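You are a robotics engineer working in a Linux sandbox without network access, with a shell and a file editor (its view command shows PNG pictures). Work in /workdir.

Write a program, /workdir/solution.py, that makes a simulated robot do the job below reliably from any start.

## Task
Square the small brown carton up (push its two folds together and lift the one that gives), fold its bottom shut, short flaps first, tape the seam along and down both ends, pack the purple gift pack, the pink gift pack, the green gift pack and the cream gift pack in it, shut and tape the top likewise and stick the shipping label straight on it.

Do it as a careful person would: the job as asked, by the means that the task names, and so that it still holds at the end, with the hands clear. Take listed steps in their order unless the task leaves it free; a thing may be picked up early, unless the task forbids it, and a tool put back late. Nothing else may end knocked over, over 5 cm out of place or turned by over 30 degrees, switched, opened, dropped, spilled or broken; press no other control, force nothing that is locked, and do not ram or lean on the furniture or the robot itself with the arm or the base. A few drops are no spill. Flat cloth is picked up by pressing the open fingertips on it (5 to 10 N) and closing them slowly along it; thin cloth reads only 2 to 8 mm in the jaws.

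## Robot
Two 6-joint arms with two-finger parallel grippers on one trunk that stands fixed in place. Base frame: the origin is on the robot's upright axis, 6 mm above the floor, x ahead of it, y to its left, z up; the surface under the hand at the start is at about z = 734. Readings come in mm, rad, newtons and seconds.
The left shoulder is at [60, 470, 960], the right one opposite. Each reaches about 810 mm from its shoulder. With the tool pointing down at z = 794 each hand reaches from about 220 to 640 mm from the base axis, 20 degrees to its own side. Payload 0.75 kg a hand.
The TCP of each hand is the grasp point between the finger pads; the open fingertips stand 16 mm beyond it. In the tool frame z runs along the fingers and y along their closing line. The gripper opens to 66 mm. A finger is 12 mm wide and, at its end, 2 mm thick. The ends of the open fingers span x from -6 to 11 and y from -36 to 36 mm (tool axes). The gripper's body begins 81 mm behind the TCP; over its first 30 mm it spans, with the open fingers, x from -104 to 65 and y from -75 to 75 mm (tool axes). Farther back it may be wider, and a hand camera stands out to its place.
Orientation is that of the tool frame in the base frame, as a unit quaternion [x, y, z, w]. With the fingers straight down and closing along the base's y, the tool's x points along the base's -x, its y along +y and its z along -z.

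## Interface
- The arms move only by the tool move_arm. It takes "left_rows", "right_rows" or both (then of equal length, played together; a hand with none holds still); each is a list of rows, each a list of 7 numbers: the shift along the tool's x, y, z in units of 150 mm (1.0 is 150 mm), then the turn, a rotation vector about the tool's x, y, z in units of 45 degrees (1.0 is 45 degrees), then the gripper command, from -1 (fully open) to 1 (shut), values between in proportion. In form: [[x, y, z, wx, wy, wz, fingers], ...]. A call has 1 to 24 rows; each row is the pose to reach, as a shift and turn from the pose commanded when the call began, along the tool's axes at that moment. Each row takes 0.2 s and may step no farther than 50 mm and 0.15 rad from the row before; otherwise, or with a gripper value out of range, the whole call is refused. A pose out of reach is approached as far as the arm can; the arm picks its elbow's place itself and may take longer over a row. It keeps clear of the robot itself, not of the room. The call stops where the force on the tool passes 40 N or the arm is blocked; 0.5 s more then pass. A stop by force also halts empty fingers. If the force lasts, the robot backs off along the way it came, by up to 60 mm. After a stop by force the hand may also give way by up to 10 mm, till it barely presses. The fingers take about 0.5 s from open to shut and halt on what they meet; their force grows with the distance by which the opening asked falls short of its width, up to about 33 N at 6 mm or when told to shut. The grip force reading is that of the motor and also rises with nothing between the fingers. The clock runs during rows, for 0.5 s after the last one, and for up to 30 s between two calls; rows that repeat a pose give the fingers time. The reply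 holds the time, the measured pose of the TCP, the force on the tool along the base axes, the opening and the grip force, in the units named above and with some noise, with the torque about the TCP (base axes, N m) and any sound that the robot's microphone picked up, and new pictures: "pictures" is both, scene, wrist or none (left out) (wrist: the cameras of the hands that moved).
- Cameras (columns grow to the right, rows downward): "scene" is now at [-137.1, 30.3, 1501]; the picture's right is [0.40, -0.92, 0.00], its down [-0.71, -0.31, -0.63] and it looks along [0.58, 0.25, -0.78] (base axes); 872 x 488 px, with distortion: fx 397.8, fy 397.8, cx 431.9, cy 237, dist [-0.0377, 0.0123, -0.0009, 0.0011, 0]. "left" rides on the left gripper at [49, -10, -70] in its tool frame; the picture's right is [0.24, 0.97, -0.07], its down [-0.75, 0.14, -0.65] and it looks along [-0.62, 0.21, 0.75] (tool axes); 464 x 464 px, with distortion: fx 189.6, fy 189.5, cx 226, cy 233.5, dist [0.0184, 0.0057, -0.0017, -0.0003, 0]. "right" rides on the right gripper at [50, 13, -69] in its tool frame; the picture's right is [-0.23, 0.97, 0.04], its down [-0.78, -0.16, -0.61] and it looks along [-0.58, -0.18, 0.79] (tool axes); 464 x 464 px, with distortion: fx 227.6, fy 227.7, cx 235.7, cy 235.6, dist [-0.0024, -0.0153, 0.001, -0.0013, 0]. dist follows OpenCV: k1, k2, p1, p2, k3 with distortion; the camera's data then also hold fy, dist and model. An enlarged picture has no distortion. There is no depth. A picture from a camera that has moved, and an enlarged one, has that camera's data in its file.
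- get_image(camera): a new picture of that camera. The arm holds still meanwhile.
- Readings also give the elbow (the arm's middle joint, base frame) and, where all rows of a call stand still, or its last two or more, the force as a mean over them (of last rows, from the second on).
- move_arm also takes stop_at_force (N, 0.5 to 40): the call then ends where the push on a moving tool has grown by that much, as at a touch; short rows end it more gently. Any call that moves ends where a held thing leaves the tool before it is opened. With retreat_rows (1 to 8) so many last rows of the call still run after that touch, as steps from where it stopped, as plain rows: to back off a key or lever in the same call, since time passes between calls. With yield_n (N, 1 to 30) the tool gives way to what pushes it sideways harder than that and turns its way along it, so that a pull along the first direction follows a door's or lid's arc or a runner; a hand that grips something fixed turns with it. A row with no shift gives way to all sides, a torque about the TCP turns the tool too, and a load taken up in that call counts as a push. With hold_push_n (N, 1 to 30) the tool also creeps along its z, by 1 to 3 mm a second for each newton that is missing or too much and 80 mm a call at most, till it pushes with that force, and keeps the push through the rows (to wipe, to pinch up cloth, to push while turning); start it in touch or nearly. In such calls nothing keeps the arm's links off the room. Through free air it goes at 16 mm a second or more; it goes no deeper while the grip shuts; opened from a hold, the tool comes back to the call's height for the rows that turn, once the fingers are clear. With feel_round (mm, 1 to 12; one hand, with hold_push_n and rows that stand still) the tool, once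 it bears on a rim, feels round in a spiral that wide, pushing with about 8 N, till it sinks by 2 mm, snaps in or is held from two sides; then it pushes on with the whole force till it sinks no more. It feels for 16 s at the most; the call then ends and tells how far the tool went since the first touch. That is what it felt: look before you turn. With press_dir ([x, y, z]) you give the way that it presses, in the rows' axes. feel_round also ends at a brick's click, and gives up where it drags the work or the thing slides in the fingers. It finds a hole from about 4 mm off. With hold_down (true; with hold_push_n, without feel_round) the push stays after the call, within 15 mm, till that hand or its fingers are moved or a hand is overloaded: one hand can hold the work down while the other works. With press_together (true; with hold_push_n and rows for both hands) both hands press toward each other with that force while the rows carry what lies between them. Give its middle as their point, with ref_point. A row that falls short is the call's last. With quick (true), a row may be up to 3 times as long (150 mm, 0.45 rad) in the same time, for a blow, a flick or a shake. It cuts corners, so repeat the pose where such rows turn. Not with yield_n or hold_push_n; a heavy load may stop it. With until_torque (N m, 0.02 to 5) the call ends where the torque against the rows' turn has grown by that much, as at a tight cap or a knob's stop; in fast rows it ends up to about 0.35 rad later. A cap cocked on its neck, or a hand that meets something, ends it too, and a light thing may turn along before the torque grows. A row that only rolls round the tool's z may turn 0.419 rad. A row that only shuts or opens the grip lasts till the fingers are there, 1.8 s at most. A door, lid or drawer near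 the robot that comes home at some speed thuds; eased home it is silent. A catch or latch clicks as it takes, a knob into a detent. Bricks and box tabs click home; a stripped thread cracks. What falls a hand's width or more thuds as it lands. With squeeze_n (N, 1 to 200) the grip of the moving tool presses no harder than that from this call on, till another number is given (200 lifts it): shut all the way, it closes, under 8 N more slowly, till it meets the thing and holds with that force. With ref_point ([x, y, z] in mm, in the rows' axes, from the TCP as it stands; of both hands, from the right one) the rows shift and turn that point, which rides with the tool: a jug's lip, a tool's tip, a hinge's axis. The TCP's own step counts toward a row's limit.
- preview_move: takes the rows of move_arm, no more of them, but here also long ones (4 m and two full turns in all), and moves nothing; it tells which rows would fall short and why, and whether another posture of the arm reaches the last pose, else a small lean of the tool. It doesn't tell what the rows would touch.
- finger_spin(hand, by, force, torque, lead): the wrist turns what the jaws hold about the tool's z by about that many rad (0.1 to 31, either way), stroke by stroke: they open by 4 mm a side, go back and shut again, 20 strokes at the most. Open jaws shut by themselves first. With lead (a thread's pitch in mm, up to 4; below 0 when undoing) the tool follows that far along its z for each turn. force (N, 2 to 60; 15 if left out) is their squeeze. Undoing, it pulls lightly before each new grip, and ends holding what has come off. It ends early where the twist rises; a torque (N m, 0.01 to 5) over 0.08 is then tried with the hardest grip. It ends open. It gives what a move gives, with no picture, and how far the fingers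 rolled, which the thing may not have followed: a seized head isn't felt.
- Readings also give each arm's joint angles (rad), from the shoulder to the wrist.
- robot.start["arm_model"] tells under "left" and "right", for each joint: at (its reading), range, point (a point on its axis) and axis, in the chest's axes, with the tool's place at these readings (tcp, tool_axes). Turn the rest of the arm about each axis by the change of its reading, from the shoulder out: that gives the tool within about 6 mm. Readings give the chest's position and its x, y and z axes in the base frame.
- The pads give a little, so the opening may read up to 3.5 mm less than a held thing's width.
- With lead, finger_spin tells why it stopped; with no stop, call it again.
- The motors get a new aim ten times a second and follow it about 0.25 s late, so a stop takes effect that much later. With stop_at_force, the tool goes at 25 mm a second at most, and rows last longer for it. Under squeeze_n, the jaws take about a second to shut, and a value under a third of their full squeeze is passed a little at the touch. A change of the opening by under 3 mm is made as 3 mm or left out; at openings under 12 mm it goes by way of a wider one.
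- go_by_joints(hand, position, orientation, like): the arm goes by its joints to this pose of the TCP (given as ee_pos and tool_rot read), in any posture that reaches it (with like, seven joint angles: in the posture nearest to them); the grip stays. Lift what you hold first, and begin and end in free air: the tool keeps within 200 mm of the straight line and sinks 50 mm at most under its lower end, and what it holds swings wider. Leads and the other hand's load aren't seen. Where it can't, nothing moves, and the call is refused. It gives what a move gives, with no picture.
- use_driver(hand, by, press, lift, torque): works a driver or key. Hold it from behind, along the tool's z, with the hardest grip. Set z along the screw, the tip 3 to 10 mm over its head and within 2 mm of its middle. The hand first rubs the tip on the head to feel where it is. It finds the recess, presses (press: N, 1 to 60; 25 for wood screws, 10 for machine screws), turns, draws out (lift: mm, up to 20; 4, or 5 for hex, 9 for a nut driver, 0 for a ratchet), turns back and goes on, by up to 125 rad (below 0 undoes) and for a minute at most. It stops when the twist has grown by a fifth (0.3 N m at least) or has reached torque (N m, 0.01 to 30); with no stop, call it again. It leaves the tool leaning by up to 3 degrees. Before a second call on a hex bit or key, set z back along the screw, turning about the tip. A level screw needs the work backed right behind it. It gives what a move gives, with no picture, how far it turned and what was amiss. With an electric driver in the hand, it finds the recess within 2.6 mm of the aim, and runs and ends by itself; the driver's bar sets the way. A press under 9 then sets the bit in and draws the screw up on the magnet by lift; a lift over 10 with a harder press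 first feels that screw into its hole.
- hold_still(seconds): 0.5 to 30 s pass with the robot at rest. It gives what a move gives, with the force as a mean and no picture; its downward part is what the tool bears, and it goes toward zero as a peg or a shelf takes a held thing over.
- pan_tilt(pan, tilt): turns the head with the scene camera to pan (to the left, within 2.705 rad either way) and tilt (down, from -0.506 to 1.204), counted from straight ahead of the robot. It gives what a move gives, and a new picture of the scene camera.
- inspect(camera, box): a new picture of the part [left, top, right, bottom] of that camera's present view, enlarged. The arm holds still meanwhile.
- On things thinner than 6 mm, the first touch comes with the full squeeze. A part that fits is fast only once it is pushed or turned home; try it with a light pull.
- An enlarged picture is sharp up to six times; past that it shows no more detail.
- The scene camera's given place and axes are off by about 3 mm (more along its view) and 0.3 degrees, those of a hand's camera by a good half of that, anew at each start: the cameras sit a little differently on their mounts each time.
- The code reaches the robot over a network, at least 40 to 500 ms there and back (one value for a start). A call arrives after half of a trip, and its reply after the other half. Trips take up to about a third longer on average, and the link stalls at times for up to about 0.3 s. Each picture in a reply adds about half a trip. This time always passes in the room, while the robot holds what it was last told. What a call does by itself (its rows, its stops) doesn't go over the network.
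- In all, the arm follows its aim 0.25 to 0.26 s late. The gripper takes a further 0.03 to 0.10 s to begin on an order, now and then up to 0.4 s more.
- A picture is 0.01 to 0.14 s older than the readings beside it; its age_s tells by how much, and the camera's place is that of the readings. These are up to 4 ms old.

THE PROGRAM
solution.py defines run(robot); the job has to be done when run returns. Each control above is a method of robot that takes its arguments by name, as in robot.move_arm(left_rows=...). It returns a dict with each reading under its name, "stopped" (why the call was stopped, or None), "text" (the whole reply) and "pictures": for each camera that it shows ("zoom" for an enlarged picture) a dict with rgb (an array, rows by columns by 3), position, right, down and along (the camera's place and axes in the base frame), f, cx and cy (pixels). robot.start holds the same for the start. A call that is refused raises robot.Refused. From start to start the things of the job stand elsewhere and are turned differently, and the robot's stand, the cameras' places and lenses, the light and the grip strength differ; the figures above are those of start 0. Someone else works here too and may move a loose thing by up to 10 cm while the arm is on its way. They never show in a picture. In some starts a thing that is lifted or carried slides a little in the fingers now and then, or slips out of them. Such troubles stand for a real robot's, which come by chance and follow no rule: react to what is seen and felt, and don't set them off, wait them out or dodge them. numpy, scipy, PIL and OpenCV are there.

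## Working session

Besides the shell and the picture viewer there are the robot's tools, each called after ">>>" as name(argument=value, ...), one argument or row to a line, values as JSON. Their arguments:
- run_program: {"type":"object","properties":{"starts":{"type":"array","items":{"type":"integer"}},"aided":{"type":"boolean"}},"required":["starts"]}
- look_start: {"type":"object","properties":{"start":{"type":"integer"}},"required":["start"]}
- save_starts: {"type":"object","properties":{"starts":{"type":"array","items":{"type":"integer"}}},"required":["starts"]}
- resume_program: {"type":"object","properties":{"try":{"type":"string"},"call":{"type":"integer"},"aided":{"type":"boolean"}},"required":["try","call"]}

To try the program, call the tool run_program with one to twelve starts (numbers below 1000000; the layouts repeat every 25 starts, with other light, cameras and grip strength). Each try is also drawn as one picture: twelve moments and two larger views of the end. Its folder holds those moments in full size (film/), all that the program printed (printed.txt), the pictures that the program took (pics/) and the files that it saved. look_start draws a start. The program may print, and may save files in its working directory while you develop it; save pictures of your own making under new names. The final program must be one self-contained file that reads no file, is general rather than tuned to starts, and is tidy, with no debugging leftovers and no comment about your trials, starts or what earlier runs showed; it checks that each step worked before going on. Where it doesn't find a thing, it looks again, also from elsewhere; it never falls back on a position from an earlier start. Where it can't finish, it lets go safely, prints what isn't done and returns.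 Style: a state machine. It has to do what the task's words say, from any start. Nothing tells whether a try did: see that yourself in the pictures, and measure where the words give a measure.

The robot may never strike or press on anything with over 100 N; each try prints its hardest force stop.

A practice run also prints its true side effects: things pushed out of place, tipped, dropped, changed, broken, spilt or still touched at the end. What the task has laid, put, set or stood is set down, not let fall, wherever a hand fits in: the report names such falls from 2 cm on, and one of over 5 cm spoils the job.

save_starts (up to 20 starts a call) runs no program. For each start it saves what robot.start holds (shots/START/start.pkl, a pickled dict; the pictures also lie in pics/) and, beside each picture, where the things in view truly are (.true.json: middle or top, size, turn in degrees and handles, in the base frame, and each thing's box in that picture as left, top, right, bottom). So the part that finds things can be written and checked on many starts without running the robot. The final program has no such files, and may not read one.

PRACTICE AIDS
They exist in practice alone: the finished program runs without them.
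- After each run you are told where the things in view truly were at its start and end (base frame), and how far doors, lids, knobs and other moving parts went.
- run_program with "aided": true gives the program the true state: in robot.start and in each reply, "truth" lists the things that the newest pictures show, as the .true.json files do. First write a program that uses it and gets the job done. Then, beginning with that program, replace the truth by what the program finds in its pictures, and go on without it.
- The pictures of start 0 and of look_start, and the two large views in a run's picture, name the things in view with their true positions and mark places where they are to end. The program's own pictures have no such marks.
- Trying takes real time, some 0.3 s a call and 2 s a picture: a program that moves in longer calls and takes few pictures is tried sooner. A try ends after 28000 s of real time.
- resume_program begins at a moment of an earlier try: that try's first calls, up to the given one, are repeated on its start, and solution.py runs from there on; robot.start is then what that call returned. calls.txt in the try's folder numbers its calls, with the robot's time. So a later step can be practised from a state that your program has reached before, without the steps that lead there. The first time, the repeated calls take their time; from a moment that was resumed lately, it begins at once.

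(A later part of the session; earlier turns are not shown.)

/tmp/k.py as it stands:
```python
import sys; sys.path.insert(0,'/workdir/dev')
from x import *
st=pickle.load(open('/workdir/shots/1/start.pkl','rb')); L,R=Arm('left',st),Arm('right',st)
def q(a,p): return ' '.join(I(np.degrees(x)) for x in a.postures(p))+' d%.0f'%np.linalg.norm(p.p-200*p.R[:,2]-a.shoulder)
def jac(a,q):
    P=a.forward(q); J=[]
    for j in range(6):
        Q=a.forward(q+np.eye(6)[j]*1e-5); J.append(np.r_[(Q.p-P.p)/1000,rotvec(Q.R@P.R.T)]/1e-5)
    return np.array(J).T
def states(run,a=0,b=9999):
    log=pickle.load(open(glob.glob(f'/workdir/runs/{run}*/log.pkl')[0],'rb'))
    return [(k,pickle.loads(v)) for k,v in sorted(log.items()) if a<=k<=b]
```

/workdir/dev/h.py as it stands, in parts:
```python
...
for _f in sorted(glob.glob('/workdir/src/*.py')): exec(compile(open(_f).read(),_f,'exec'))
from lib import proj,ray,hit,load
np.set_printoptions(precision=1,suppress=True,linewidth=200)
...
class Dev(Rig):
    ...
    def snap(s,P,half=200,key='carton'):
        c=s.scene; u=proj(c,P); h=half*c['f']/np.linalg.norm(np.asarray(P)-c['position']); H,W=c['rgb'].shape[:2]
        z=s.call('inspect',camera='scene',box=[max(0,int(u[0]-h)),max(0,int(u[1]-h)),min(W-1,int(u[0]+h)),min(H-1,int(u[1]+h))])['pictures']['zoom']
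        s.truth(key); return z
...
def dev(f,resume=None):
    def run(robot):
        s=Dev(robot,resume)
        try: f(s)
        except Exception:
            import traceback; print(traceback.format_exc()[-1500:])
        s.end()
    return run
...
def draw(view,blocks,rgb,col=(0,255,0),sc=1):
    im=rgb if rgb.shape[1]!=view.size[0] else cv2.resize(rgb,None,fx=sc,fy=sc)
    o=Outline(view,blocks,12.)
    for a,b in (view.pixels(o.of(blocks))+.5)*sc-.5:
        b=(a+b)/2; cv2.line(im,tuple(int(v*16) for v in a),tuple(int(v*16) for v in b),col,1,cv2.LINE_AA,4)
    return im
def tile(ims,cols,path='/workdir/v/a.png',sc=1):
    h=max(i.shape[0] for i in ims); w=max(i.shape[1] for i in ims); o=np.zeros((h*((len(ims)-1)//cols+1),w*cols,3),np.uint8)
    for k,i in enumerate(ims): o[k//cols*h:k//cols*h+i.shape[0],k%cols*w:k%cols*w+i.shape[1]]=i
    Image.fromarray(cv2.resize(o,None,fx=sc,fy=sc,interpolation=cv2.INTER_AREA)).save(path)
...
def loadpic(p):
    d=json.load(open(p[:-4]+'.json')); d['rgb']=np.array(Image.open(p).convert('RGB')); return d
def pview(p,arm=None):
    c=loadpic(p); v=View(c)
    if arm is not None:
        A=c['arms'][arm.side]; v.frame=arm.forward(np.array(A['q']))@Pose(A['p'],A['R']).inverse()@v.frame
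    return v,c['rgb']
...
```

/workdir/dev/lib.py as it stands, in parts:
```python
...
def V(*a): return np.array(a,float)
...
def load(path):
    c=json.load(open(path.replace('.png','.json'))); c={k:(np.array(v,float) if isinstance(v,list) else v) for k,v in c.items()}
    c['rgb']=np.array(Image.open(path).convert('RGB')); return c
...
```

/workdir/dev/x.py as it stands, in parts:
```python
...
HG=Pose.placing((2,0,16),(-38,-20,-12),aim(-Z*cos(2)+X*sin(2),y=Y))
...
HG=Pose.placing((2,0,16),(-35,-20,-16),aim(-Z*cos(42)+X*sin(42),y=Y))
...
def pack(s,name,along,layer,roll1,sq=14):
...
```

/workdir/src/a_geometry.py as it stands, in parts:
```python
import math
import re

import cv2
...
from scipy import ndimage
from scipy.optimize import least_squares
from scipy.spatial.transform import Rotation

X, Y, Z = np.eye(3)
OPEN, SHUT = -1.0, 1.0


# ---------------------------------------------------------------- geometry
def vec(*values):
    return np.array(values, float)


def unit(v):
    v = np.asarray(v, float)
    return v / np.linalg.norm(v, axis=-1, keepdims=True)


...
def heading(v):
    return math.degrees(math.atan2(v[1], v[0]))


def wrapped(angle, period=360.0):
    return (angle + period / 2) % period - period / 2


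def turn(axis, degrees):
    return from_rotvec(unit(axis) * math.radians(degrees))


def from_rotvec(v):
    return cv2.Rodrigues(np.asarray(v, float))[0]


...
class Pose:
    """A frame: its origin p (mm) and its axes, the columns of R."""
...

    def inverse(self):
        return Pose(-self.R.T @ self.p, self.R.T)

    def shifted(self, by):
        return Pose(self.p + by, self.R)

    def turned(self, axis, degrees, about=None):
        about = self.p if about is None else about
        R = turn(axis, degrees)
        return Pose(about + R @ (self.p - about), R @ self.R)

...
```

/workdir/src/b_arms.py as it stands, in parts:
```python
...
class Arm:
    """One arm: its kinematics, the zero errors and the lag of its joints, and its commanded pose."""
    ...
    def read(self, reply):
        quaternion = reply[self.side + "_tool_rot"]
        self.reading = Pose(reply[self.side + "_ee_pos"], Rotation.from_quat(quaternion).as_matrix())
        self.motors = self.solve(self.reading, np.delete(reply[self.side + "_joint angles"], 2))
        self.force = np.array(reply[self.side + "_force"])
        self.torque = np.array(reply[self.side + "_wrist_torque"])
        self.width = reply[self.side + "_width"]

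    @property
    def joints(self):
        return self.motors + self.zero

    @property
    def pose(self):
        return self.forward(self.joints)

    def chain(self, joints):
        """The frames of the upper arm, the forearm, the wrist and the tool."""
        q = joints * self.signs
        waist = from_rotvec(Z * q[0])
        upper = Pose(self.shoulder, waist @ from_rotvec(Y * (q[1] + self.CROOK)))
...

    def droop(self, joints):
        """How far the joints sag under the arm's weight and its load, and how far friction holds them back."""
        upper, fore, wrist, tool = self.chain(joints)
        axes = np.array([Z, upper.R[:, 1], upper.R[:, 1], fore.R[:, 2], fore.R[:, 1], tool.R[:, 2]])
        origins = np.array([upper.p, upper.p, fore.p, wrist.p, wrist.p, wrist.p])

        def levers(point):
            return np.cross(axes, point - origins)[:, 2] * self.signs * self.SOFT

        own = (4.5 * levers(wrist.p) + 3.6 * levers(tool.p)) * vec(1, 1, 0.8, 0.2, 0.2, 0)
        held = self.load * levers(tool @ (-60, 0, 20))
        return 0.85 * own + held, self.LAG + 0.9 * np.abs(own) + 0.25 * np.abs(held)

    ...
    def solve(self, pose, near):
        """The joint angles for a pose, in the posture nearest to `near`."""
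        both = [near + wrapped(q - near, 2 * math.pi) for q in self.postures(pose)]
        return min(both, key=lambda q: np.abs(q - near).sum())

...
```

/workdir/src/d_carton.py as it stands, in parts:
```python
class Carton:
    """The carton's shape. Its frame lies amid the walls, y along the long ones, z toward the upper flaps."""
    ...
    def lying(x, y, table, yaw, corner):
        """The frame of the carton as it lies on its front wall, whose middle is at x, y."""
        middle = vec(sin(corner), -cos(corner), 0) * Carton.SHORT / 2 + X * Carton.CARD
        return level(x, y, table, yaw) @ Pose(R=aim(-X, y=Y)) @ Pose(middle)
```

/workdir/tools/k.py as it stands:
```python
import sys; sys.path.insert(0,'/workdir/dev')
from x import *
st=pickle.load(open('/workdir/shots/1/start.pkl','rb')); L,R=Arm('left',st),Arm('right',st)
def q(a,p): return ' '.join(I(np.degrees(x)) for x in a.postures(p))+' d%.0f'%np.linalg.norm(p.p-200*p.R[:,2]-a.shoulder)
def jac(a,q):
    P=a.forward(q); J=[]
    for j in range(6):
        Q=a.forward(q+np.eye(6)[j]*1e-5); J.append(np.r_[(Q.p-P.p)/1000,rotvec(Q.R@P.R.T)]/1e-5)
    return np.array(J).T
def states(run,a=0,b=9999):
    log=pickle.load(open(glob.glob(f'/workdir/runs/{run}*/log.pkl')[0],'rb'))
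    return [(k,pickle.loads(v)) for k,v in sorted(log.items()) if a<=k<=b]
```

View /workdir/v/a.png

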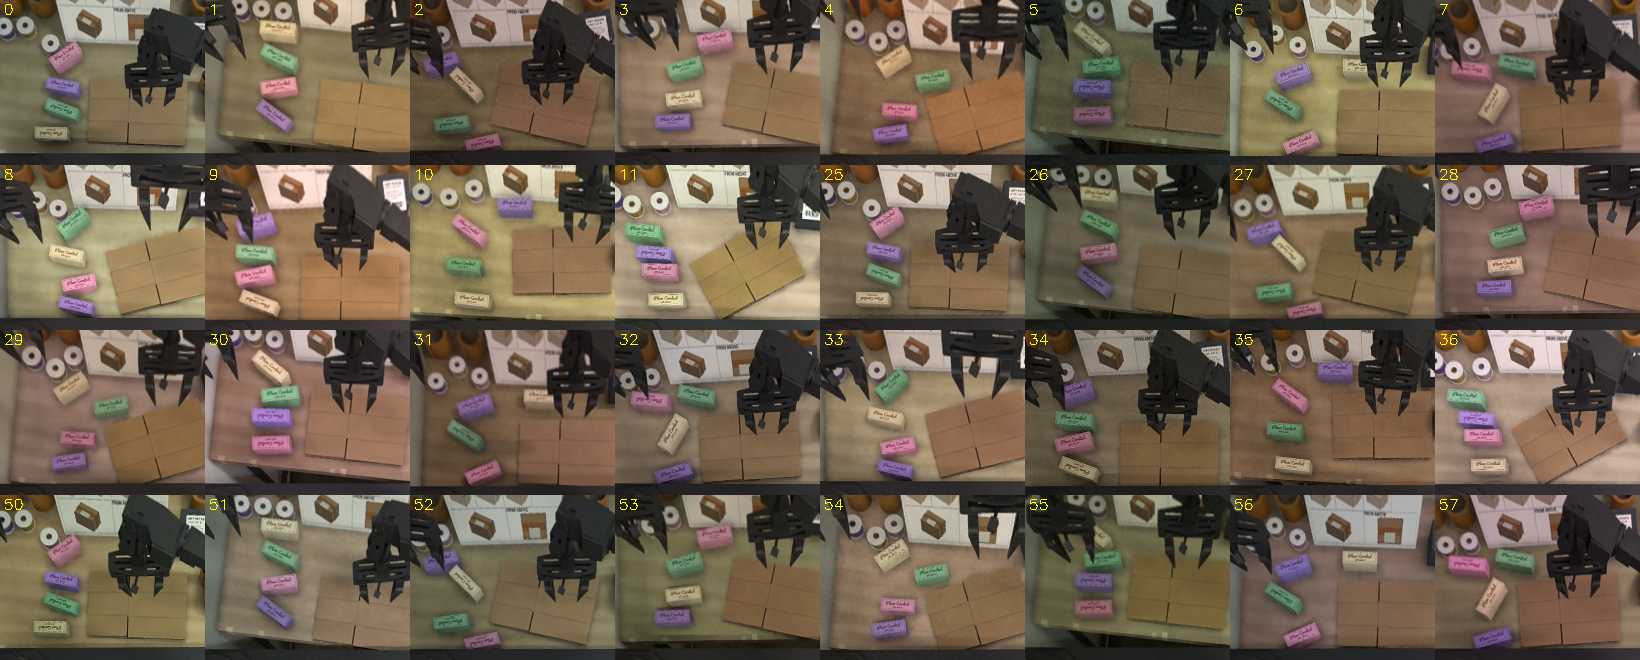

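```bash
cd /workdir; mkdir -p old; cp -r src dev old/
cat > src/c_vision.py <<'E'

# ---------------------------------------------------------------- pictures

class View:
    """A picture and the camera that took it. `screens` are cuboids that may hide things from it."""

    OPPONENT = np.array([[0.33, 0.34, 0.33], [1.5, -1.5, 0.0], [0.5, 0.5, -1.0]], np.float32)

    def __init__(self, picture, correction=Pose(), screens=()):
        axes = np.column_stack([picture["right"], picture["down"], picture["along"]])
        self.frame = correction @ Pose(picture["position"], axes)
        self.focal = vec(picture["f"], picture.get("fy", picture["f"]))
        self.centre = vec(picture["cx"], picture["cy"])
        self.dist = np.array(picture.get("dist", np.zeros(5)), float)
        self.tones = np.log(picture["rgb"].astype(np.float32) + 12) @ self.OPPONENT.T
        self.size = vec(*self.tones.shape[1::-1])
        self.screens = list(screens)

    def pixels(self, points):
        seen = (points - self.frame.p) @ self.frame.R
        x, y = (np.clip(seen[..., k] / np.maximum(seen[..., 2], 1.0), -1.6, 1.6) for k in (0, 1))
        k1, k2, p1, p2, k3 = self.dist
        r = x * x + y * y
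        gain = 1 + r * (k1 + r * (k2 + r * k3))
        bent = [x * gain + 2 * p1 * x * y + p2 * (r + 2 * x * x), y * gain + 2 * p2 * x * y + p1 * (r + 2 * y * y)]
        return np.stack(bent, -1) * self.focal + self.centre

    def holds(self, pixels):
        return np.all((pixels > 4) & (pixels < self.size - 5), axis=-1)

    def scale(self, points):
        """Pixels to a millimetre at these points."""
        return self.focal[0] / np.maximum((points - self.frame.p) @ self.frame.R[:, 2], 1.0)

    def at(self, pixels, image=None):
        image = self.tones if image is None else image
        flat = pixels.reshape(-1, 2).astype(np.float32)
        padded = np.resize(flat, (len(flat) // 1024 + 1, 1024, 2))
        values = cv2.remap(image, padded, None, cv2.INTER_LINEAR, borderMode=cv2.BORDER_REPLICATE)
        return values.reshape(-1, *image.shape[2:])[:len(flat)].reshape(pixels.shape[:-1] + image.shape[2:])

    def tone(self, points, blocks=()):
        """The median brightness, redness and yellowness of those points that are seen, or None."""
        seen = self.sees(points, blocks)
        return np.median(self.at(self.pixels(points[seen])), axis=0) if seen.mean() > 0.2 else None

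    def sees(self, points, blocks=()):
        """Which points lie in the picture with nothing in front of them."""
        free = self.holds(self.pixels(points))
        for solid in [*blocks, *self.screens]:
            halves = np.linalg.norm(solid[:, :3], axis=0)
            if halves.min() > 0:
                back, bound = solid[:, :3] / halves ** 2, 1 - 0.4 / halves
                start, ray = (points - solid[:, 3]) @ back, (self.frame.p - points) @ back + 1e-9
                ends = np.stack([(-bound - start) / ray, (bound - start) / ray])
                free &= np.maximum(ends.min(0).max(-1), 0) > np.minimum(ends.max(0).min(-1), 1)
        return free

    def strips(self, segments, count):
        """Pixels along each segment, and the step of one millimetre across it."""
        ends = self.pixels(segments)
        run = ends[..., 1, :] - ends[..., 0, :] + 1e-6
        parts = (np.arange(count)[:, None] + 0.5) / count
        across = unit(run)[..., ::-1] * (1, -1) * self.scale(segments.mean(-2))[..., None]
        return ends[..., :1, :] + parts * run[..., None, :], across

    def contrast(self, segments, blurred, width):
        """From 0 to 1: how plainly the picture has an edge along each segment."""
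        along, across = self.strips(segments, 3)
        side = width * across[..., None, :]
        step = np.linalg.norm((self.at(along + side, blurred) - self.at(along - side, blurred)).mean(-2), axis=-1)
        return step / (step + 0.12) * self.holds(along[..., 1, :])

    def edges(self, segments, reach):
        """For each segment the edge within `reach` mm: its pixel, the way across it and its strength."""
        along, across = self.strips(segments, 16)
        offsets = np.linspace(-1, 1, 41) * (reach + 2 / np.linalg.norm(across, axis=-1, keepdims=True))
        profile = self.at(along[:, None] + offsets[:, :, None, None] * across[:, None, None]).mean(2)
        slope = np.linalg.norm(ndimage.gaussian_filter1d(profile, 2.0, axis=1, order=1, mode="nearest"), axis=-1)
        best = (slope * np.exp(-np.linspace(-1, 1, 41) ** 2)).argmax(1)
        rows = np.arange(len(best))
        for _ in range(4):
            near = np.clip(best[:, None] + (-1, 0, 1), 0, 40)
            best = near[rows, slope[rows[:, None], near].argmax(1)]
        step = 7 * slope[rows, best]
        return along.mean(1) + offsets[rows, best, None] * across, across, step ** 2 / (step ** 2 + 0.05 ** 2)


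class Outline:
    """The pieces of some cuboids' edges that a view shows."""

    def __init__(self, view, blocks, piece=24.0):
        owners, ends = [], []
        for index, solid in enumerate(blocks):
            halves = np.linalg.norm(solid[:, :3], axis=0)
            corners = ((-1, -1), (-1, 1), (1, -1), (1, 1)) if halves.min() > 0 else ((0, 0),)
            for axis in np.flatnonzero(halves > 3):
                cuts = np.linspace(-1, 1, max(1, round(2 * halves[axis] / piece)) + 1)
                pieces = [[(a, *corner), (b, *corner)] for a, b in zip(cuts, cuts[1:]) for corner in corners]
                ends.append(np.roll(pieces, axis, -1))
                owners += [index] * len(pieces)
        self.owners, self.ends = np.array(owners), np.insert(np.concatenate(ends), 3, 1.0, axis=-1)
        segments = self.of(blocks)
        seen = view.sees(segments.mean(1), blocks)
        sight = unit(segments.mean(1) - view.frame.p)
        seen &= np.abs((unit(segments[:, 1] - segments[:, 0]) * sight).sum(1)) < 0.95
        self.owners, self.ends = self.owners[seen], self.ends[seen]

    def of(self, blocks):
        return np.einsum("kij,kej->kei", np.asarray(blocks)[self.owners], self.ends)


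def grid(reach_x, reach_y, step):
    xs, ys = (np.arange(-round(r / step), round(r / step) + 1) * step for r in (reach_x, reach_y))
    return np.stack(np.broadcast_arrays(xs[:, None], ys, 0.0), -1).reshape(-1, 3)


def search(view, shape, places, yaws, step, paint=()):
    """Where among the places, and how turned, a shape best matches a picture: the score and the frame.

    The score is that of its edges, times that of `paint`: pairs of the shape's points and an image of
    how well each pixel would suit them."""
    middle = places.mean(0)
    blurred = cv2.GaussianBlur(view.tones, (0, 0), max(0.6, 0.35 * step * view.scale(middle)))
    hidden = np.zeros(view.tones.shape[:2], np.float32)
    for solid in view.screens:
        corners = CORNERS @ solid.T
        if ((corners - view.frame.p) @ view.frame.R[:, 2]).min() > 0:
            cv2.fillConvexPoly(hidden, cv2.convexHull(view.pixels(corners).astype(np.int32)), 1.0)
    bare = copy.copy(view)
    bare.screens = []
    best = []
    for yaw in yaws:
        frame = level(*middle, yaw)
        segments = Outline(bare, moved(frame, shape), 40.0).of(moved(frame, shape)) + (places - middle)[:, None, None]
        seen = 1 - view.at(view.pixels(segments.mean(-2)), hidden)
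        scores = (view.contrast(segments, blurred, 0.7 * step) * seen + 0.3 * (1 - seen)).sum(1) / (seen.shape[1] + 4)
        for points, image in paint:
            scores *= view.at(view.pixels(frame @ points + (places - middle)[:, None]), image).mean(1)
        best.append((scores.max(), level(*places[scores.argmax()], yaw)))
    return max(best, key=lambda found: found[0])


def fit(views, build, guess, spread, reaches=(7.0, 4.0, 2.0, 1.2)):
    """Adjust the numbers that `build` turns into cuboids till their edges lie on those of the pictures.

    Gives the numbers and the share of the edges that were found."""
    numbers = guess = np.array(guess, float)
    spread = np.array(spread, float)
    for reach in reaches:
        blocks = build(numbers)
        outlines = [(view, Outline(view, blocks)) for view in views]
        found = [(view, line, *view.edges(line.of(blocks), reach)) for view, line in outlines if len(line.owners)]
        if not found:
            return numbers, 0.0
        weights = np.concatenate([f[4] for f in found])

        def misses(trial):
            built = np.asarray(build(trial))
            return np.concatenate([((view.pixels(line.of(built)).mean(1) - spot) * across).sum(1) / (across ** 2).sum(1)
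                                   for view, line, spot, across, _ in found])

        miss = misses(numbers)
        slopes = np.column_stack([(misses(numbers + nudge) - miss) / 0.01 for nudge in np.diag(0.01 * spread)])
        change = np.zeros(len(numbers))
        for _ in range(12):
            trust = weights / ((0.35 * reach) ** 2 + (miss + slopes @ change) ** 2)
            change = np.linalg.solve(slopes.T * trust @ slopes + np.eye(len(change)),
                                     (guess - numbers) / spread - slopes.T @ (trust * miss))
        numbers = numbers + change * spread
    return numbers, (weights * (np.abs(misses(numbers)) < reach)).sum() / (len(weights) + 3)

E
python3 - <<'E'
p='/workdir/src/a_geometry.py'; s=open(p).read()
s=s.replace("import math\nimport re\n","import copy\nimport itertools\nimport math\nimport re\n").replace("from scipy.optimize import least_squares\n","")
s=s.replace("OPEN, SHUT = -1.0, 1.0\n","OPEN, SHUT = -1.0, 1.0\nCORNERS = np.array([(*corner, 1.0) for corner in itertools.product((-1, 1), repeat=3)])\n")
s=s.rstrip('\n')+'''


def level(x, y, z, yaw=0.0):
    return Pose((x, y, z), turn(Z, yaw))


def block(pose, size):
    """A cuboid, as the 3 x 4 matrix that maps the cube from -1 to 1 onto it."""
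    return np.column_stack([pose.R * np.asarray(size) / 2, pose.p])


def box(xs, ys, zs):
    """The cuboid that spans these ranges."""
    spans = np.array([xs, ys, zs], float)
    return block(Pose(spans.mean(1)), np.abs(spans[:, 1] - spans[:, 0]))


def loop(points):
    """A closed line, as cuboids with no thickness."""
    points = np.asarray(points, float)
    return [np.column_stack([(b - a) / 2, 0 * a, 0 * a, (a + b) / 2]) for a, b in zip(points, np.roll(points, 1, 0))]


def circle(centre, radius, count):
    return np.array([vec(*centre) + radius * turn(Z, 360 * k / count)[:, 0] for k in range(count)])


def moved(pose, blocks):
    blocks = pose.R @ np.asarray(blocks)
    blocks[..., 3] += pose.p
    return list(blocks)

'''
s=s.replace('''    def inverse(self):''','''    @property
    def yaw(self):
        return heading(self.R[:, 0])

    def inverse(self):''')
open(p,'w').write(s)
p='/workdir/src/b_arms.py'; s=open(p).read()
s=s.replace('''    def droop(self, joints):''','''    def finger_blocks(self):
        steps = (((-12, 18), 11, 14), ((-34, -12), 19, 34), ((-77, -34), 30, 54))
        inner = self.width / 2 - 2
        return moved(self.pose, [box((-x, x), (k * inner, k * (inner + y)), zs) for zs, x, y in steps for k in (1, -1)])

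    def blocks(self):
        """Cuboids that hold the whole arm."""
        upper, fore, wrist, tool = self.chain(self.joints)
        hand = [box((-12, 12), (-1, 1) * vec(self.width / 2 + 16), (-12, 24)),
                box((-30, 30), (-1, 1) * vec(self.width / 2 + 36), (-81, -12)),
                box((-42, 28), (-82, 82), (-115, -72)), box((20, 70), (-30, 30), (-115, -60)),
                box((-120, -35), (-28, 28), (-142, -84))]
        return [*moved(upper, [box((-55, 55), (-50, 50), (-130, 345))]), *moved(fore, [box((-42, 42), (-48, 48), (-40, 325))]),
                *moved(wrist, [box((-38, 38), (-38, 38), (-25, 95))]), *moved(tool, hand)]

    def droop(self, joints):''')
open(p,'w').write(s)
E
git mv 2>/dev/null; mv src/d_carton.py src/d_things.py
python3 - <<'E'
p='/workdir/src/d_things.py'; s=open(p).read()
s='\n# ---------------------------------------------------------------- the things\' shapes\n'+s.rstrip('\n')+'''


class Gun:
    """The tape gun's shape. Its frame lies amid the roll: x away from the handle, z up as it lies."""

    HEIGHT = 29.0
    ROLLER = vec(105, -59, 0)
    SHAPE = [box((-190, -70), (-41, -17), (-16, 15)), *loop(circle((0, 0, 24), 53.2, 28)),
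             *loop(circle((0, 0, 24), 37.2, 24)), *loop(circle(ROLLER + 25 * Z, 12.5, 8))]
    RED = np.array([*circle((0, 0, 24), 24, 8), *[(x, -29, 15) for x in range(-180, -75, 14)]])


class Label:
    """The label on its feeder. Its frame lies amid the label, x along it and into the feeder."""

    HEIGHT, LENGTH, WIDTH = 75.0, 114.0, 76.0
    EDGE = loop(CORNERS[[0, 2, 6, 4], :3] * (LENGTH / 2, WIDTH / 2, 0))
    FEEDER = box((-33, 85), (-60, 60), (-HEIGHT, -1))
    WHITE = np.array([(x, y, 0) for x in (-45, -15, 15, 45) for y in (-30, 0, 30)])
    DARK = np.array([*[(x, y, 0) for x in (-10, 20, 50) for y in (-49, 49)], (70, -30, 0), (70, 0, 0), (70, 30, 0)])

'''
open(p,'w').write(s)
p='/workdir/dev/h.py'; s=open(p).read(); s=s.replace("from lib import","from scipy.optimize import least_squares\nfrom lib import"); open(p,'w').write(s)
E
cat > /tmp/a.py <<'E'
exec(open('/workdir/tools/k.py').read())
np.set_printoptions(precision=2)
for run in ('030_start1','030_start4'):
    T=json.load(open(f'runs/{run}/my/005_scene.json'))['truth']; V=[pview(f'runs/{run}/my/{k:03d}_zoom.png') for k in range(6,12)]; vs=[v for v,_ in V]
    t=T['small brown carton']; z=t['foot_top_z'][0]; g=[*t['centre'][:2],z,t['yaw']+90,2]
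    x,s=fit(vs,lambda x:Carton.blocks(Carton.lying(*x),x[4]),g,(10,10,10,3,1)); print('carton',x-g,s); z=x[2]
    t=T['red tape gun']; K=level(*t['centre'],t['yaw'])@Pose((37,10,0)); 
    def B(x): return moved(level(x[0],x[1],z+29,x[2]),[box(x[3:5],x[5:7],(-16,x[7])),*loop(circle((0,0,x[8]),x[9],28)),*loop(circle((0,0,x[8]),x[10],24)),*loop(circle((x[11],x[12],25),x[13],8))])
    g=[*K.p[:2],K.yaw,-190,-70,-41,-17,15,24,53.2,37.2,105,-59,12.5]; x,s=fit(vs,B,g,[10,10,.3]+[3]*11); print('gun',x[:3]-g[:3],x[3:],s)
    t=T['shipping label']; g=[*t['centre'],t['yaw']+90,-33,85,60]; B2=lambda x:moved(level(*x[:4]),Label.EDGE+[box(x[4:6],(-x[6],x[6]),(-75,-1))]); y,s=fit(vs,B2,g,(10,10,5,3,3,3,3)); print('label',y-g,s)
    if run[-1]=='1': ims=[draw(v,B(x)+B2(y),r)[:,150:750] for v,r in V[4:]]
f='runs/080_start1/my/305_right.png'; c=loadpic(f); R.motors=np.array(c['arms']['right']['q']); R.width=c['arms']['right']['w']; v,rgb=pview(f,R); v.screens=R.finger_blocks()
K=R.pose@HG.inverse()@Pose((37,10,0)); B=lambda x:moved(K@Pose(x[:3],from_rotvec(np.radians(x[3:]))),Gun.SHAPE); x,s=fit([v],B,np.zeros(6),(5,5,5,5,5,5)); print(x,s); ims.append(draw(v,B(x),rgb))
f='runs/080_start1/my/304_zoom.png'; c=loadpic(f); v,rgb=pview(f); L.motors=np.array(c['arms']['left']['q']); L.width=0; ims.append(draw(v,L.blocks()+R.blocks(),draw(v,B(x),rgb),(0,255,255))[:,150:750])
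tile(ims,2)
E
python3 /tmp/a.py
```

```text
carton [ 3.54  0.31 -0.43  0.59  0.28] 0.6368163
gun [ 7.17 -0.18 -0.01] [-189.16  -71.85  -39.49  -18.26    8.9    23.7    54.34   37.91  106.17  -60.56   12.66] 0.8972629
label [ 2.23  3.32  3.78  0.08  9.4  -2.91 -1.17] 0.8398794
carton [-1.77 -0.6   0.91  0.1  -0.06] 0.6204508
gun [-1.81 -1.68 -0.17] [-189.02  -61.21  -37.64  -18.42   11.99   24.47   53.94   37.62  104.87  -61.04   12.61] 0.9471176
label [-5.55  0.86  3.91 -0.19  9.76 -2.78 -1.98] 0.8784378
[-0.23 -3.73 -0.31  0.42 -1.29  0.33] 0.83507115
```

View /workdir/v/a.png

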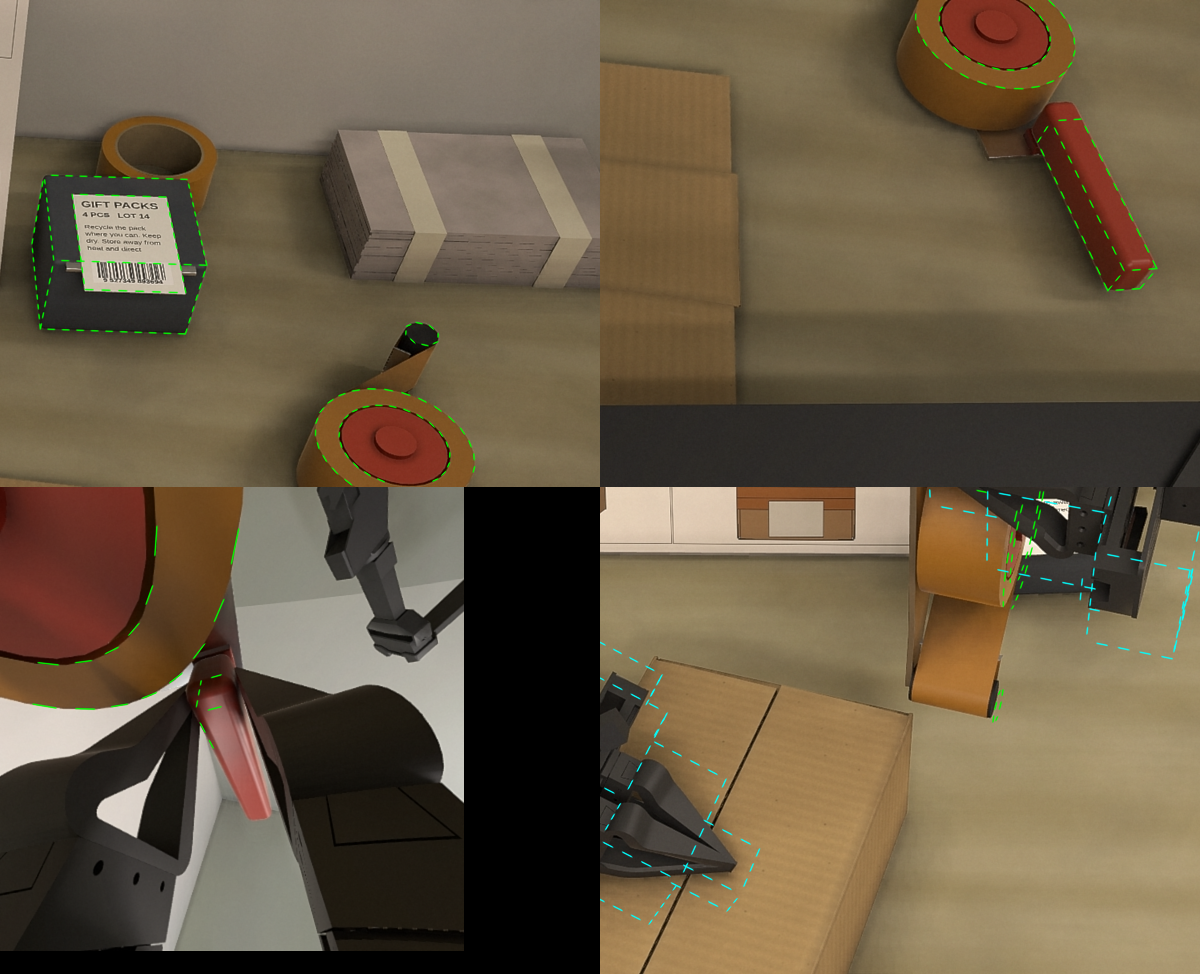

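```bash
cd /workdir; python3 - <<'E'
p='/workdir/src/d_things.py'; s=open(p).read()
s=s.replace("ROLLER = vec(105, -59, 0)","ROLLER = vec(105.5, -60.5, 0)").replace("box((-190, -70), (-41, -17), (-16, 15))","box((-189, -61), (-40, -18), (-15, 13))").replace("53.2, 28","54.0, 28").replace("37.2, 24","37.7, 24").replace("box((-33, 85), (-60, 60), (-HEIGHT, -1))","box((-24, 82), (-58.5, 58.5), (-HEIGHT, -1))").replace("for x in (-10, 20, 50) for y in (-49, 49)","for x in (-5, 25, 55) for y in (-48, 48)")
s=s.replace('''class Gun:''','''class Pack:
    """A gift pack. Its frame lies amid its top, x along it."""

    SIZE = vec(138, 47.5, 35)
    TONES = {"purple": (0.2, 0.06, -0.54), "pink": (0.3, 0.32, -0.24), "green": (0.15, -0.59, -0.18), "cream": (0.42, -0.07, -0.05)}

    @staticmethod
    def shape(size):
        return [block(Pose(-Z * size[2] / 2), size)]


class Gun:''')
open(p,'w').write(s)
p='/workdir/src/b_arms.py'; s=open(p).read()
s=s.replace("inner = self.width / 2 - 2","inner = self.width / 2 + 1")
open(p,'w').write(s)
E
cat > src/e_finding.py <<'E'

# ---------------------------------------------------------------- finding things

def ramp(values, low, high):
    return np.clip((values - low) / (high - low), 0, 1).astype(np.float32)


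def likely(view, places, image, share=0.4):
    """Those places round which the image is strong."""
    strength = view.at(view.pixels(places), cv2.GaussianBlur(image, (0, 0), 12 * view.scale(places.mean(0))))
    return places[strength >= share * strength.max()]


def slide(views, shape, frame, reaches=(7.0, 4.0, 2.0, 1.2)):
    """Refine the place and the turn of a rigid thing that stands level."""
    def placed(numbers):
        return frame.turned(Z, numbers[2]).shifted((*numbers[:2], 0))

    numbers, share = fit(views, lambda n: moved(placed(n), shape), (0, 0, 0), (15, 15, 10), reaches)
    return placed(numbers), share


def find_flat_carton(view, table):
    shape = Carton.blocks(Carton.lying(0, 0, 0, 0, 2), 2)
    _, frame = search(view, shape, grid(160, 220, 14) + (420, 90, table), range(-48, 49, 4), 14)
    return search(view, shape, grid(20, 20, 5) + frame.p, frame.yaw + np.arange(-4, 4.1, 1.0), 5)[1]


def find_pack(view, colour, size, places):
    bench = view.at(view.pixels(grid(200, 450, 15) + (520, 0, places[0, 2] - size[2])))
    bench = np.median(bench[bench[:, 0] > np.percentile(bench[:, 0], 75) - 0.5], axis=0)
    apart = (cv2.GaussianBlur(view.tones, (0, 0), 1.0) - bench - Pack.TONES[colour]) / (0.2, 0.2, 0.14)
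    suits = np.exp(-0.5 * (apart ** 2).sum(-1)).astype(np.float32)
    around = np.array([*[(x, y, 0) for x in (-40, 0, 40) for y in (-45, 45)], (-90, 0, 0), (90, 0, 0)])
    paint = [(grid(56, 16, 16), suits), (around, 1 - suits)]
    return search(view, Pack.shape(size), likely(view, places, suits), range(-90, 90, 9), 6, paint)


def find_gun(view, places):
    red = ramp(view.tones[..., 1], 0.7, 1.2)
    return search(view, Gun.SHAPE, likely(view, places, red, 0.6), range(-180, 180, 5), 7, [(Gun.RED, red)])


def find_label(view, places):
    tones = cv2.GaussianBlur(view.tones, (0, 0), 1.0)
    middle = np.median(view.at(view.pixels(places))[:, 0])
    white, dark = ramp(tones[..., 0], middle, middle + 0.4), ramp(tones[..., 0], middle, middle - 0.4)
    paint = [(Label.WHITE, white), (Label.DARK, dark)]
    return search(view, [*Label.EDGE, Label.FEEDER], likely(view, places, white), range(-48, 49, 8), 7, paint)

E
cat > /tmp/a.py <<'E'
exec(open('/workdir/tools/k.py').read())
import time
for k in sorted(int(d) for d in os.listdir('shots')):
    st=pickle.load(open(f'/workdir/shots/{k}/start.pkl','rb')); c=st['pictures']['scene']; T={t['name']:t for t in json.load(open(f'/workdir/shots/{k}/pics/000_scene.true.json'))['things']}
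    v=View(c,screens=Arm('left',st).blocks()+Arm('right',st).blocks()); t=T['small brown carton']; z=t['foot_top_z'][0]; t0=time.time(); ts=[]
    def err(F,t,dy=0,per=180,off=(0,0,0)): ts.append(round(time.time()-t0-sum(ts),1)); return '%3.0f/%-3.0f'%(np.linalg.norm((F@vec(*off))[:2]-t['centre'][:2]),wrapped(F.yaw-t['yaw']-dy,per))
    o=[err(find_flat_carton(v,738),t,90)]
    for n in Pack.TONES:
        s,F=find_pack(v,n,Pack.SIZE,grid(290,400,6)+(490,220,z+35)); o.append('%s %.2f '%(n[:2],s)+err(F,T[n+' gift pack']))
    if 'red tape gun' in T: s,F=find_gun(v,grid(250,300,6)+(480,-330,z+29)); o.append('gun %.2f '%s+err(F,T['red tape gun'],0,360,(-37,-10,0)))
    s,F=find_label(v,grid(180,300,7)+(630,-200,z+75)); o.append('lab %.2f '%s+err(F,T['shipping label'],90))
    print(k,*o,ts if k==0 else '')
E
python3 /tmp/a.py | tr -s ' '
```

```text
0 309/2 pu 0.43 6/1 pi 0.31 5/2 gr 0.41 6/2 cr 0.19 443/-71 gun 0.58 6/0 lab 0.22 196/-14 [1.7, 0.1, 0.1, 0.0, 0.3, 0.7, 0.5]
1 240/4 pu 0.39 6/1 pi 0.39 1/1 gr 0.45 6/-2 cr 0.33 4/-3 gun 0.55 9/1 lab 0.18 11/3 
2 180/12 pu 0.14 54/-88 pi 0.26 15/-3 gr 0.33 9/1 cr 0.40 6/-1 gun 0.15 7/-7 lab 0.12 24/7 
3 267/12 pu 0.42 8/-3 pi 0.38 6/-2 gr 0.39 1/3 cr 0.37 9/2 gun 0.49 4/-3 lab 0.17 138/-43 
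4 340/-4 pu 0.48 3/0 pi 0.44 4/3 gr 0.44 5/-2 cr 0.31 8/-6 gun 0.76 4/-1 lab 0.17 215/-33 
5 243/0 pu 0.40 4/1 pi 0.31 6/-2 gr 0.46 4/3 cr 0.41 7/3 lab 0.16 270/14 
6 179/2 pu 0.40 6/-1 pi 0.35 11/-5 gr 0.25 6/-4 cr 0.12 70/2 lab 0.21 142/-30 
7 243/-4 pu 0.32 5/2 pi 0.31 6/5 gr 0.44 9/2 cr 0.28 10/3 lab 0.15 150/-12 
8 227/-8 pu 0.23 5/4 pi 0.33 4/-3 gr 0.26 6/-4 cr 0.23 2/3 lab 0.21 147/-31 
9 177/1 pu 0.20 5/1 pi 0.37 4/-3 gr 0.36 2/5 cr 0.42 3/2 lab 0.17 17/1 
10 193/2 pu 0.41 3/1 pi 0.38 2/0 gr 0.32 3/-4 cr 0.28 8/-2 gun 0.73 2/1 lab 0.19 80/49 
11 1/-1 pu 0.38 5/-5 pi 0.30 2/0 gr 0.35 4/-4 cr 0.25 2/-1 gun 0.52 4/-2 lab 0.17 212/-3 
25 168/2 pu 0.43 10/1 pi 0.32 18/2 gr 0.46 6/2 cr 0.42 7/1 gun 0.38 4/-10 lab 0.11 158/-22 
26 240/4 pu 0.28 6/1 pi 0.37 7/1 gr 0.38 11/-2 cr 0.26 10/6 lab 0.18 264/3 
27 186/12 pu 0.36 12/2 pi 0.34 9/-3 gr 0.36 8/1 cr 0.37 11/-1 gun 0.38 12/-7 lab 0.19 167/-33 
28 263/11 pu 0.45 7/-3 pi 0.37 7/-2 gr 0.29 9/3 cr 0.34 6/2 lab 0.15 255/53 
29 15/-1 pu 0.27 6/0 pi 0.19 5/3 gr 0.32 9/-2 cr 0.28 262/-60 gun 0.73 9/-1 lab 0.18 245/-9 
30 239/-1 pu 0.41 4/1 pi 0.39 14/-2 gr 0.33 15/-6 cr 0.37 15/3 lab 0.17 147/22 
31 240/3 pu 0.44 4/-1 pi 0.37 7/-5 gr 0.35 8/-4 cr 0.24 6/-7 lab 0.19 186/-30 
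32 6/0 pu 0.31 5/2 pi 0.34 4/5 gr 0.50 4/2 cr 0.34 6/-6 lab 0.18 155/-12 
33 232/-14 pu 0.30 7/4 pi 0.39 6/-3 gr 0.29 6/-4 cr 0.25 4/3 lab 0.22 178/-23 
34 175/1 pu 0.22 2/1 pi 0.36 1/-3 gr 0.44 7/5 cr 0.33 3/2 gun 0.08 164/5 lab 0.19 181/41 
35 95/1 pu 0.36 3/1 pi 0.35 2/0 gr 0.31 3/5 cr 0.36 4/-2 gun 0.53 5/1 lab 0.17 219/-7 
36 5/0 pu 0.40 14/4 pi 0.37 8/0 gr 0.48 10/-4 cr 0.24 10/-1 gun 0.42 7/-2 lab 0.18 151/5 
50 238/2 pu 0.38 3/1 pi 0.31 4/2 gr 0.28 5/2 cr 0.16 571/-89 gun 0.23 15/-15 lab 0.14 162/10 
51 249/3 pu 0.30 12/1 pi 0.40 9/1 gr 0.45 11/-2 cr 0.32 16/-3 lab 0.19 315/11 
52 331/13 pu 0.15 12/2 pi 0.24 4/-3 gr 0.35 6/1 cr 0.42 2/-1 gun 0.56 12/-7 lab 0.20 203/7 
53 203/12 pu 0.39 5/-3 pi 0.32 6/-2 gr 0.35 5/3 cr 0.38 6/2 gun 0.44 4/-3 lab 0.17 138/-43 
54 354/-5 pu 0.39 4/0 pi 0.35 4/3 gr 0.41 8/-2 cr 0.24 6/-6 lab 0.43 2/-1 
55 243/0 pu 0.39 11/1 pi 0.32 15/-2 gr 0.39 6/3 cr 0.19 452/30 lab 0.17 261/30 
56 179/3 pu 0.34 9/-1 pi 0.46 7/-5 gr 0.31 6/-4 cr 0.30 8/2 gun 0.78 8/-3 lab 0.71 8/2 
57 10/-2 pu 0.34 4/2 pi 0.30 11/-4 gr 0.51 11/2 cr 0.31 3/-6 gun 0.19 19/-5 lab 0.16 149/-4 
```

```bash
cd /workdir; python3 - <<'E'
p='/workdir/src/e_finding.py'; s=open(p).read()
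a=s.index('def find_flat_carton'); b=s.index('def find_gun')
s=s[:a]+'''def bench_tone(view, table):
    tones = view.at(view.pixels(grid(200, 450, 15) + (520, 0, table)))
    return np.median(tones[tones[:, 0] > np.percentile(tones[:, 0], 75) - 0.5], axis=0)


def find_flat_carton(view, places):
    apart = (cv2.GaussianBlur(view.tones, (0, 0), 2.0) - bench_tone(view, places[0, 2]) - (0, 0.1, 0.1)) / (0.3, 0.25, 0.16)
    brown = np.maximum(np.exp(-0.5 * (apart ** 2).sum(-1)), 0.7 * view.hidden()).astype(np.float32)
    lines = cv2.morphologyEx(view.tones[..., 0], cv2.MORPH_BLACKHAT, np.ones((7, 7), np.uint8))
    slots = 0.2 + ramp(cv2.dilate(lines, np.ones((5, 5), np.uint8)), 0.1, 0.4) * (1 - view.hidden())
    paint = [(grid(120, 180, 30) - 85 * Y, brown), (np.array([(x, -50, 8) for x in (-125, -100, -75, 75, 100, 125)]), slots)]
    shape = Carton.blocks(Carton.lying(0, 0, 0, 0, 2), 2)
    _, frame = search(view, shape, places, range(-48, 49, 4), 12, paint)
    return search(view, shape, grid(20, 20, 5) + frame.p, frame.yaw + np.arange(-4, 4.1), 5, paint)


def find_pack(view, colour, size, places):
    tones = cv2.GaussianBlur(view.tones, (0, 0), 1.0)
    light = cv2.medianBlur((40 * tones[..., 0]).astype(np.uint8), 2 * int(70 * view.scale(places.mean(0))) + 1) / 40
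    bench = bench_tone(view, places[0, 2] - size[2])
    apart = tones - bench - Pack.TONES[colour]
    apart[..., 0] -= np.clip(light - bench[0], -0.2, 0.5)
    suits = np.exp(-0.5 * ((apart / (0.2, 0.2, 0.14)) ** 2).sum(-1)).astype(np.float32)
    around = np.array([*[(x, y, 0) for x in (-40, 0, 40) for y in (-45, 45)], (-90, 0, 0), (90, 0, 0)])
    paint = [(grid(56, 16, 16), suits), (around, 1 - suits)]
    return search(view, Pack.shape(size), likely(view, places, suits), range(-90, 90, 9), 6, paint)


'''+s[b:]
open(p,'w').write(s)
p='/workdir/src/c_vision.py'; s=open(p).read()
a=s.index('    hidden = np.zeros'); b=s.index('    bare = copy')
s=s[:a]+'    hidden = view.hidden()\n'+s[b:]
s=s.replace('''    def strips(self''','''    def hidden(self):
        """An image that is 1 where a screen stands."""
        image = np.zeros(self.tones.shape[:2], np.float32)
        for solid in self.screens:
            corners = CORNERS @ solid.T
            if ((corners - self.frame.p) @ self.frame.R[:, 2]).min() > 0:
                cv2.fillConvexPoly(image, cv2.convexHull(self.pixels(corners).astype(np.int32)), 1.0)
        return image

    def strips(self''')
a=s.index('    for yaw in yaws:'); b=s.index('    return max(best')
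s=s[:a]+'''    for yaw in yaws:
        frame, shifts, scores = level(*middle, yaw), places - middle, np.ones(len(places))
        for points, image in paint:
            scores *= view.at(view.pixels(frame @ points + shifts[:, None]), image).mean(1)
        shifts, scores = (values[scores >= 0.4 * scores.max()] for values in (shifts, scores))
        segments = Outline(bare, moved(frame, shape), 40.0).of(moved(frame, shape)) + shifts[:, None, None]
        seen = 1 - view.at(view.pixels(segments.mean(-2)), hidden)
        scores *= (view.contrast(segments, blurred, 0.7 * step) * seen + 0.3 * (1 - seen)).sum(1) / (seen.shape[1] + 4)
        best.append((scores.max(), frame.shifted(shifts[scores.argmax()])))
'''+s[b:]
open(p,'w').write(s)
E
cat > tools/finders.py <<'E'
exec(open('/workdir/tools/k.py').read())
import time; S={}; t0=time.time()
for k in sorted(int(d) for d in os.listdir('shots')):
    st=pickle.load(open(f'/workdir/shots/{k}/start.pkl','rb')); c=st['pictures']['scene']; T={t['name']:t for t in json.load(open(f'/workdir/shots/{k}/pics/000_scene.true.json'))['things']}
    v=View(c,screens=Arm('left',st).blocks()+Arm('right',st).blocks()); t=T['small brown carton']; z=t['foot_top_z'][0]
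    def err(n,r,t,dy=0,per=180,off=(0,0,0)):
        s,F=r; e=np.linalg.norm((F@vec(*off))[:2]-t['centre'][:2]); S.setdefault(n,[]).append(s)
        if e>18: print(k,n,'%.2f'%s,'e%.0f'%e,I(F.p),I(t['centre']),'hid',v.at(v.pixels(vec(*t['centre'])),v.hidden()))
    err('carton',find_flat_carton(v,grid(160,220,10)+(420,90,738)),t,90)
    for n in Pack.TONES: err(n,find_pack(v,n,Pack.SIZE,grid(290,400,6)+(490,220,z+35)),T[n+' gift pack'])
print({n:np.round(np.percentile(s,[0,10,50]),2).tolist() for n,s in S.items()},time.time()-t0)
E
python3 tools/finders.py
```

```text
4 cream 0.28 e21 [574,322,779] [592,333,760] hid 0.0
6 cream 0.14 e290 [478,-182,782] [561,96,766] hid 0.0
9 purple 0.17 e23 [562,406,785] [581,419,769] hid 1.0
29 cream 0.24 e111 [694,376,779] [592,333,760] hid 0.0
52 purple 0.18 e18 [550,508,766] [564,496,749] hid 1.0
55 cream 0.25 e449 [280,124,780] [667,352,762] hid 1.0
{'carton': [0.24, 0.26, 0.33], 'purple': [0.17, 0.23, 0.39], 'pink': [0.19, 0.3, 0.36], 'green': [0.29, 0.31, 0.39], 'cream': [0.14, 0.23, 0.32]} 37.78523230552673
```

```bash
cd /workdir; python3 - <<'E'
p='/workdir/src/e_finding.py'; s=open(p).read()
s=s.replace('''    lines = cv2.morphologyEx(view.tones[..., 0], cv2.MORPH_BLACKHAT, np.ones((7, 7), np.uint8))
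    slots = 0.2 + ramp(cv2.dilate(lines, np.ones((5, 5), np.uint8)), 0.1, 0.4) * (1 - view.hidden())
    paint = [(grid(120, 180, 30) - 85 * Y, brown), (np.array([(x, -50, 8) for x in (-125, -100, -75, 75, 100, 125)]), slots)]
''','''    slots = np.array([(x, -50, 8) for x in (-125, -100, -75, 75, 100, 125)])
    paint = [(grid(120, 180, 30) - 85 * Y, brown), (slots, dark_lines(view, places))]
''')
s=s.replace('''def find_flat_carton''','''def dark_lines(view, places):
    """An image that is strong near thin dark lines, such as slots and print."""
    patch = np.ones((2 * round(6 * view.scale(places.mean(0))) + 1,) * 2, np.uint8)
    lines = cv2.morphologyEx(cv2.GaussianBlur(view.tones[..., 0], (0, 0), 0.6), cv2.MORPH_BLACKHAT, patch)
    return 0.15 + ramp(cv2.dilate(lines, patch), 0.08, 0.3) * (1 - view.hidden())


def find_flat_carton''')
s=s.replace("-0.2, 0.5)","-0.2, 0.15)").replace("(around, 1 - suits)]","(around, 1 - suits), (grid(36, 4, 6), dark_lines(view, places))]")
open(p,'w').write(s)
E
python3 tools/finders.py
```

```text
2 purple 0.14 e58 [610,460,766] [564,496,749] hid 1.0
6 cream 0.13 e23 [556,118,782] [561,96,766] hid 0.0
9 purple 0.08 e31 [586,388,785] [581,419,769] hid 1.0
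29 cream 0.20 e109 [694,370,779] [592,333,760] hid 0.0
52 purple 0.08 e58 [544,442,766] [564,496,749] hid 1.0
55 cream 0.11 e58 [634,304,780] [667,352,762] hid 1.0
{'carton': [0.22, 0.24, 0.31], 'purple': [0.08, 0.18, 0.41], 'pink': [0.16, 0.27, 0.4], 'green': [0.29, 0.33, 0.43], 'cream': [0.11, 0.2, 0.35]} 33.42999339103699
```

```bash
cd /workdir; cat > /tmp/a.py <<'E'
exec(open('/workdir/tools/k.py').read())
import h
ims=[]; o=h.search
def s2(view,shape,places,yaws,step,paint):
    r=o(view,shape,places,yaws,step,paint); u=view.pixels(vec(600,330,780)).astype(int); cut=lambda im:cv2.resize(im[u[1]-70:u[1]+70,u[0]-90:u[0]+90],None,fx=2,fy=2)
    ims.extend([cut(c['rgb'])]+[cut(np.repeat((p[1].clip(0,1)*255).astype(np.uint8)[...,None],3,2)) for p in paint[::2]]); return r
h.search=s2
for k in (29,4):
    c=pickle.load(open(f'/workdir/shots/{k}/start.pkl','rb'))['pictures']['scene']; v=View(c); find_pack(v,'cream',Pack.SIZE,grid(290,400,6)+(490,220,779)); print(100*(v.tone(grid(10,10,2)+(592,333,779))-bench_tone(v,744)))
tile(ims,3)
E
python3 /tmp/a.py
```

```text
[30.2 -5.5  9.5]
[34.1 -1.9  0.2]
```

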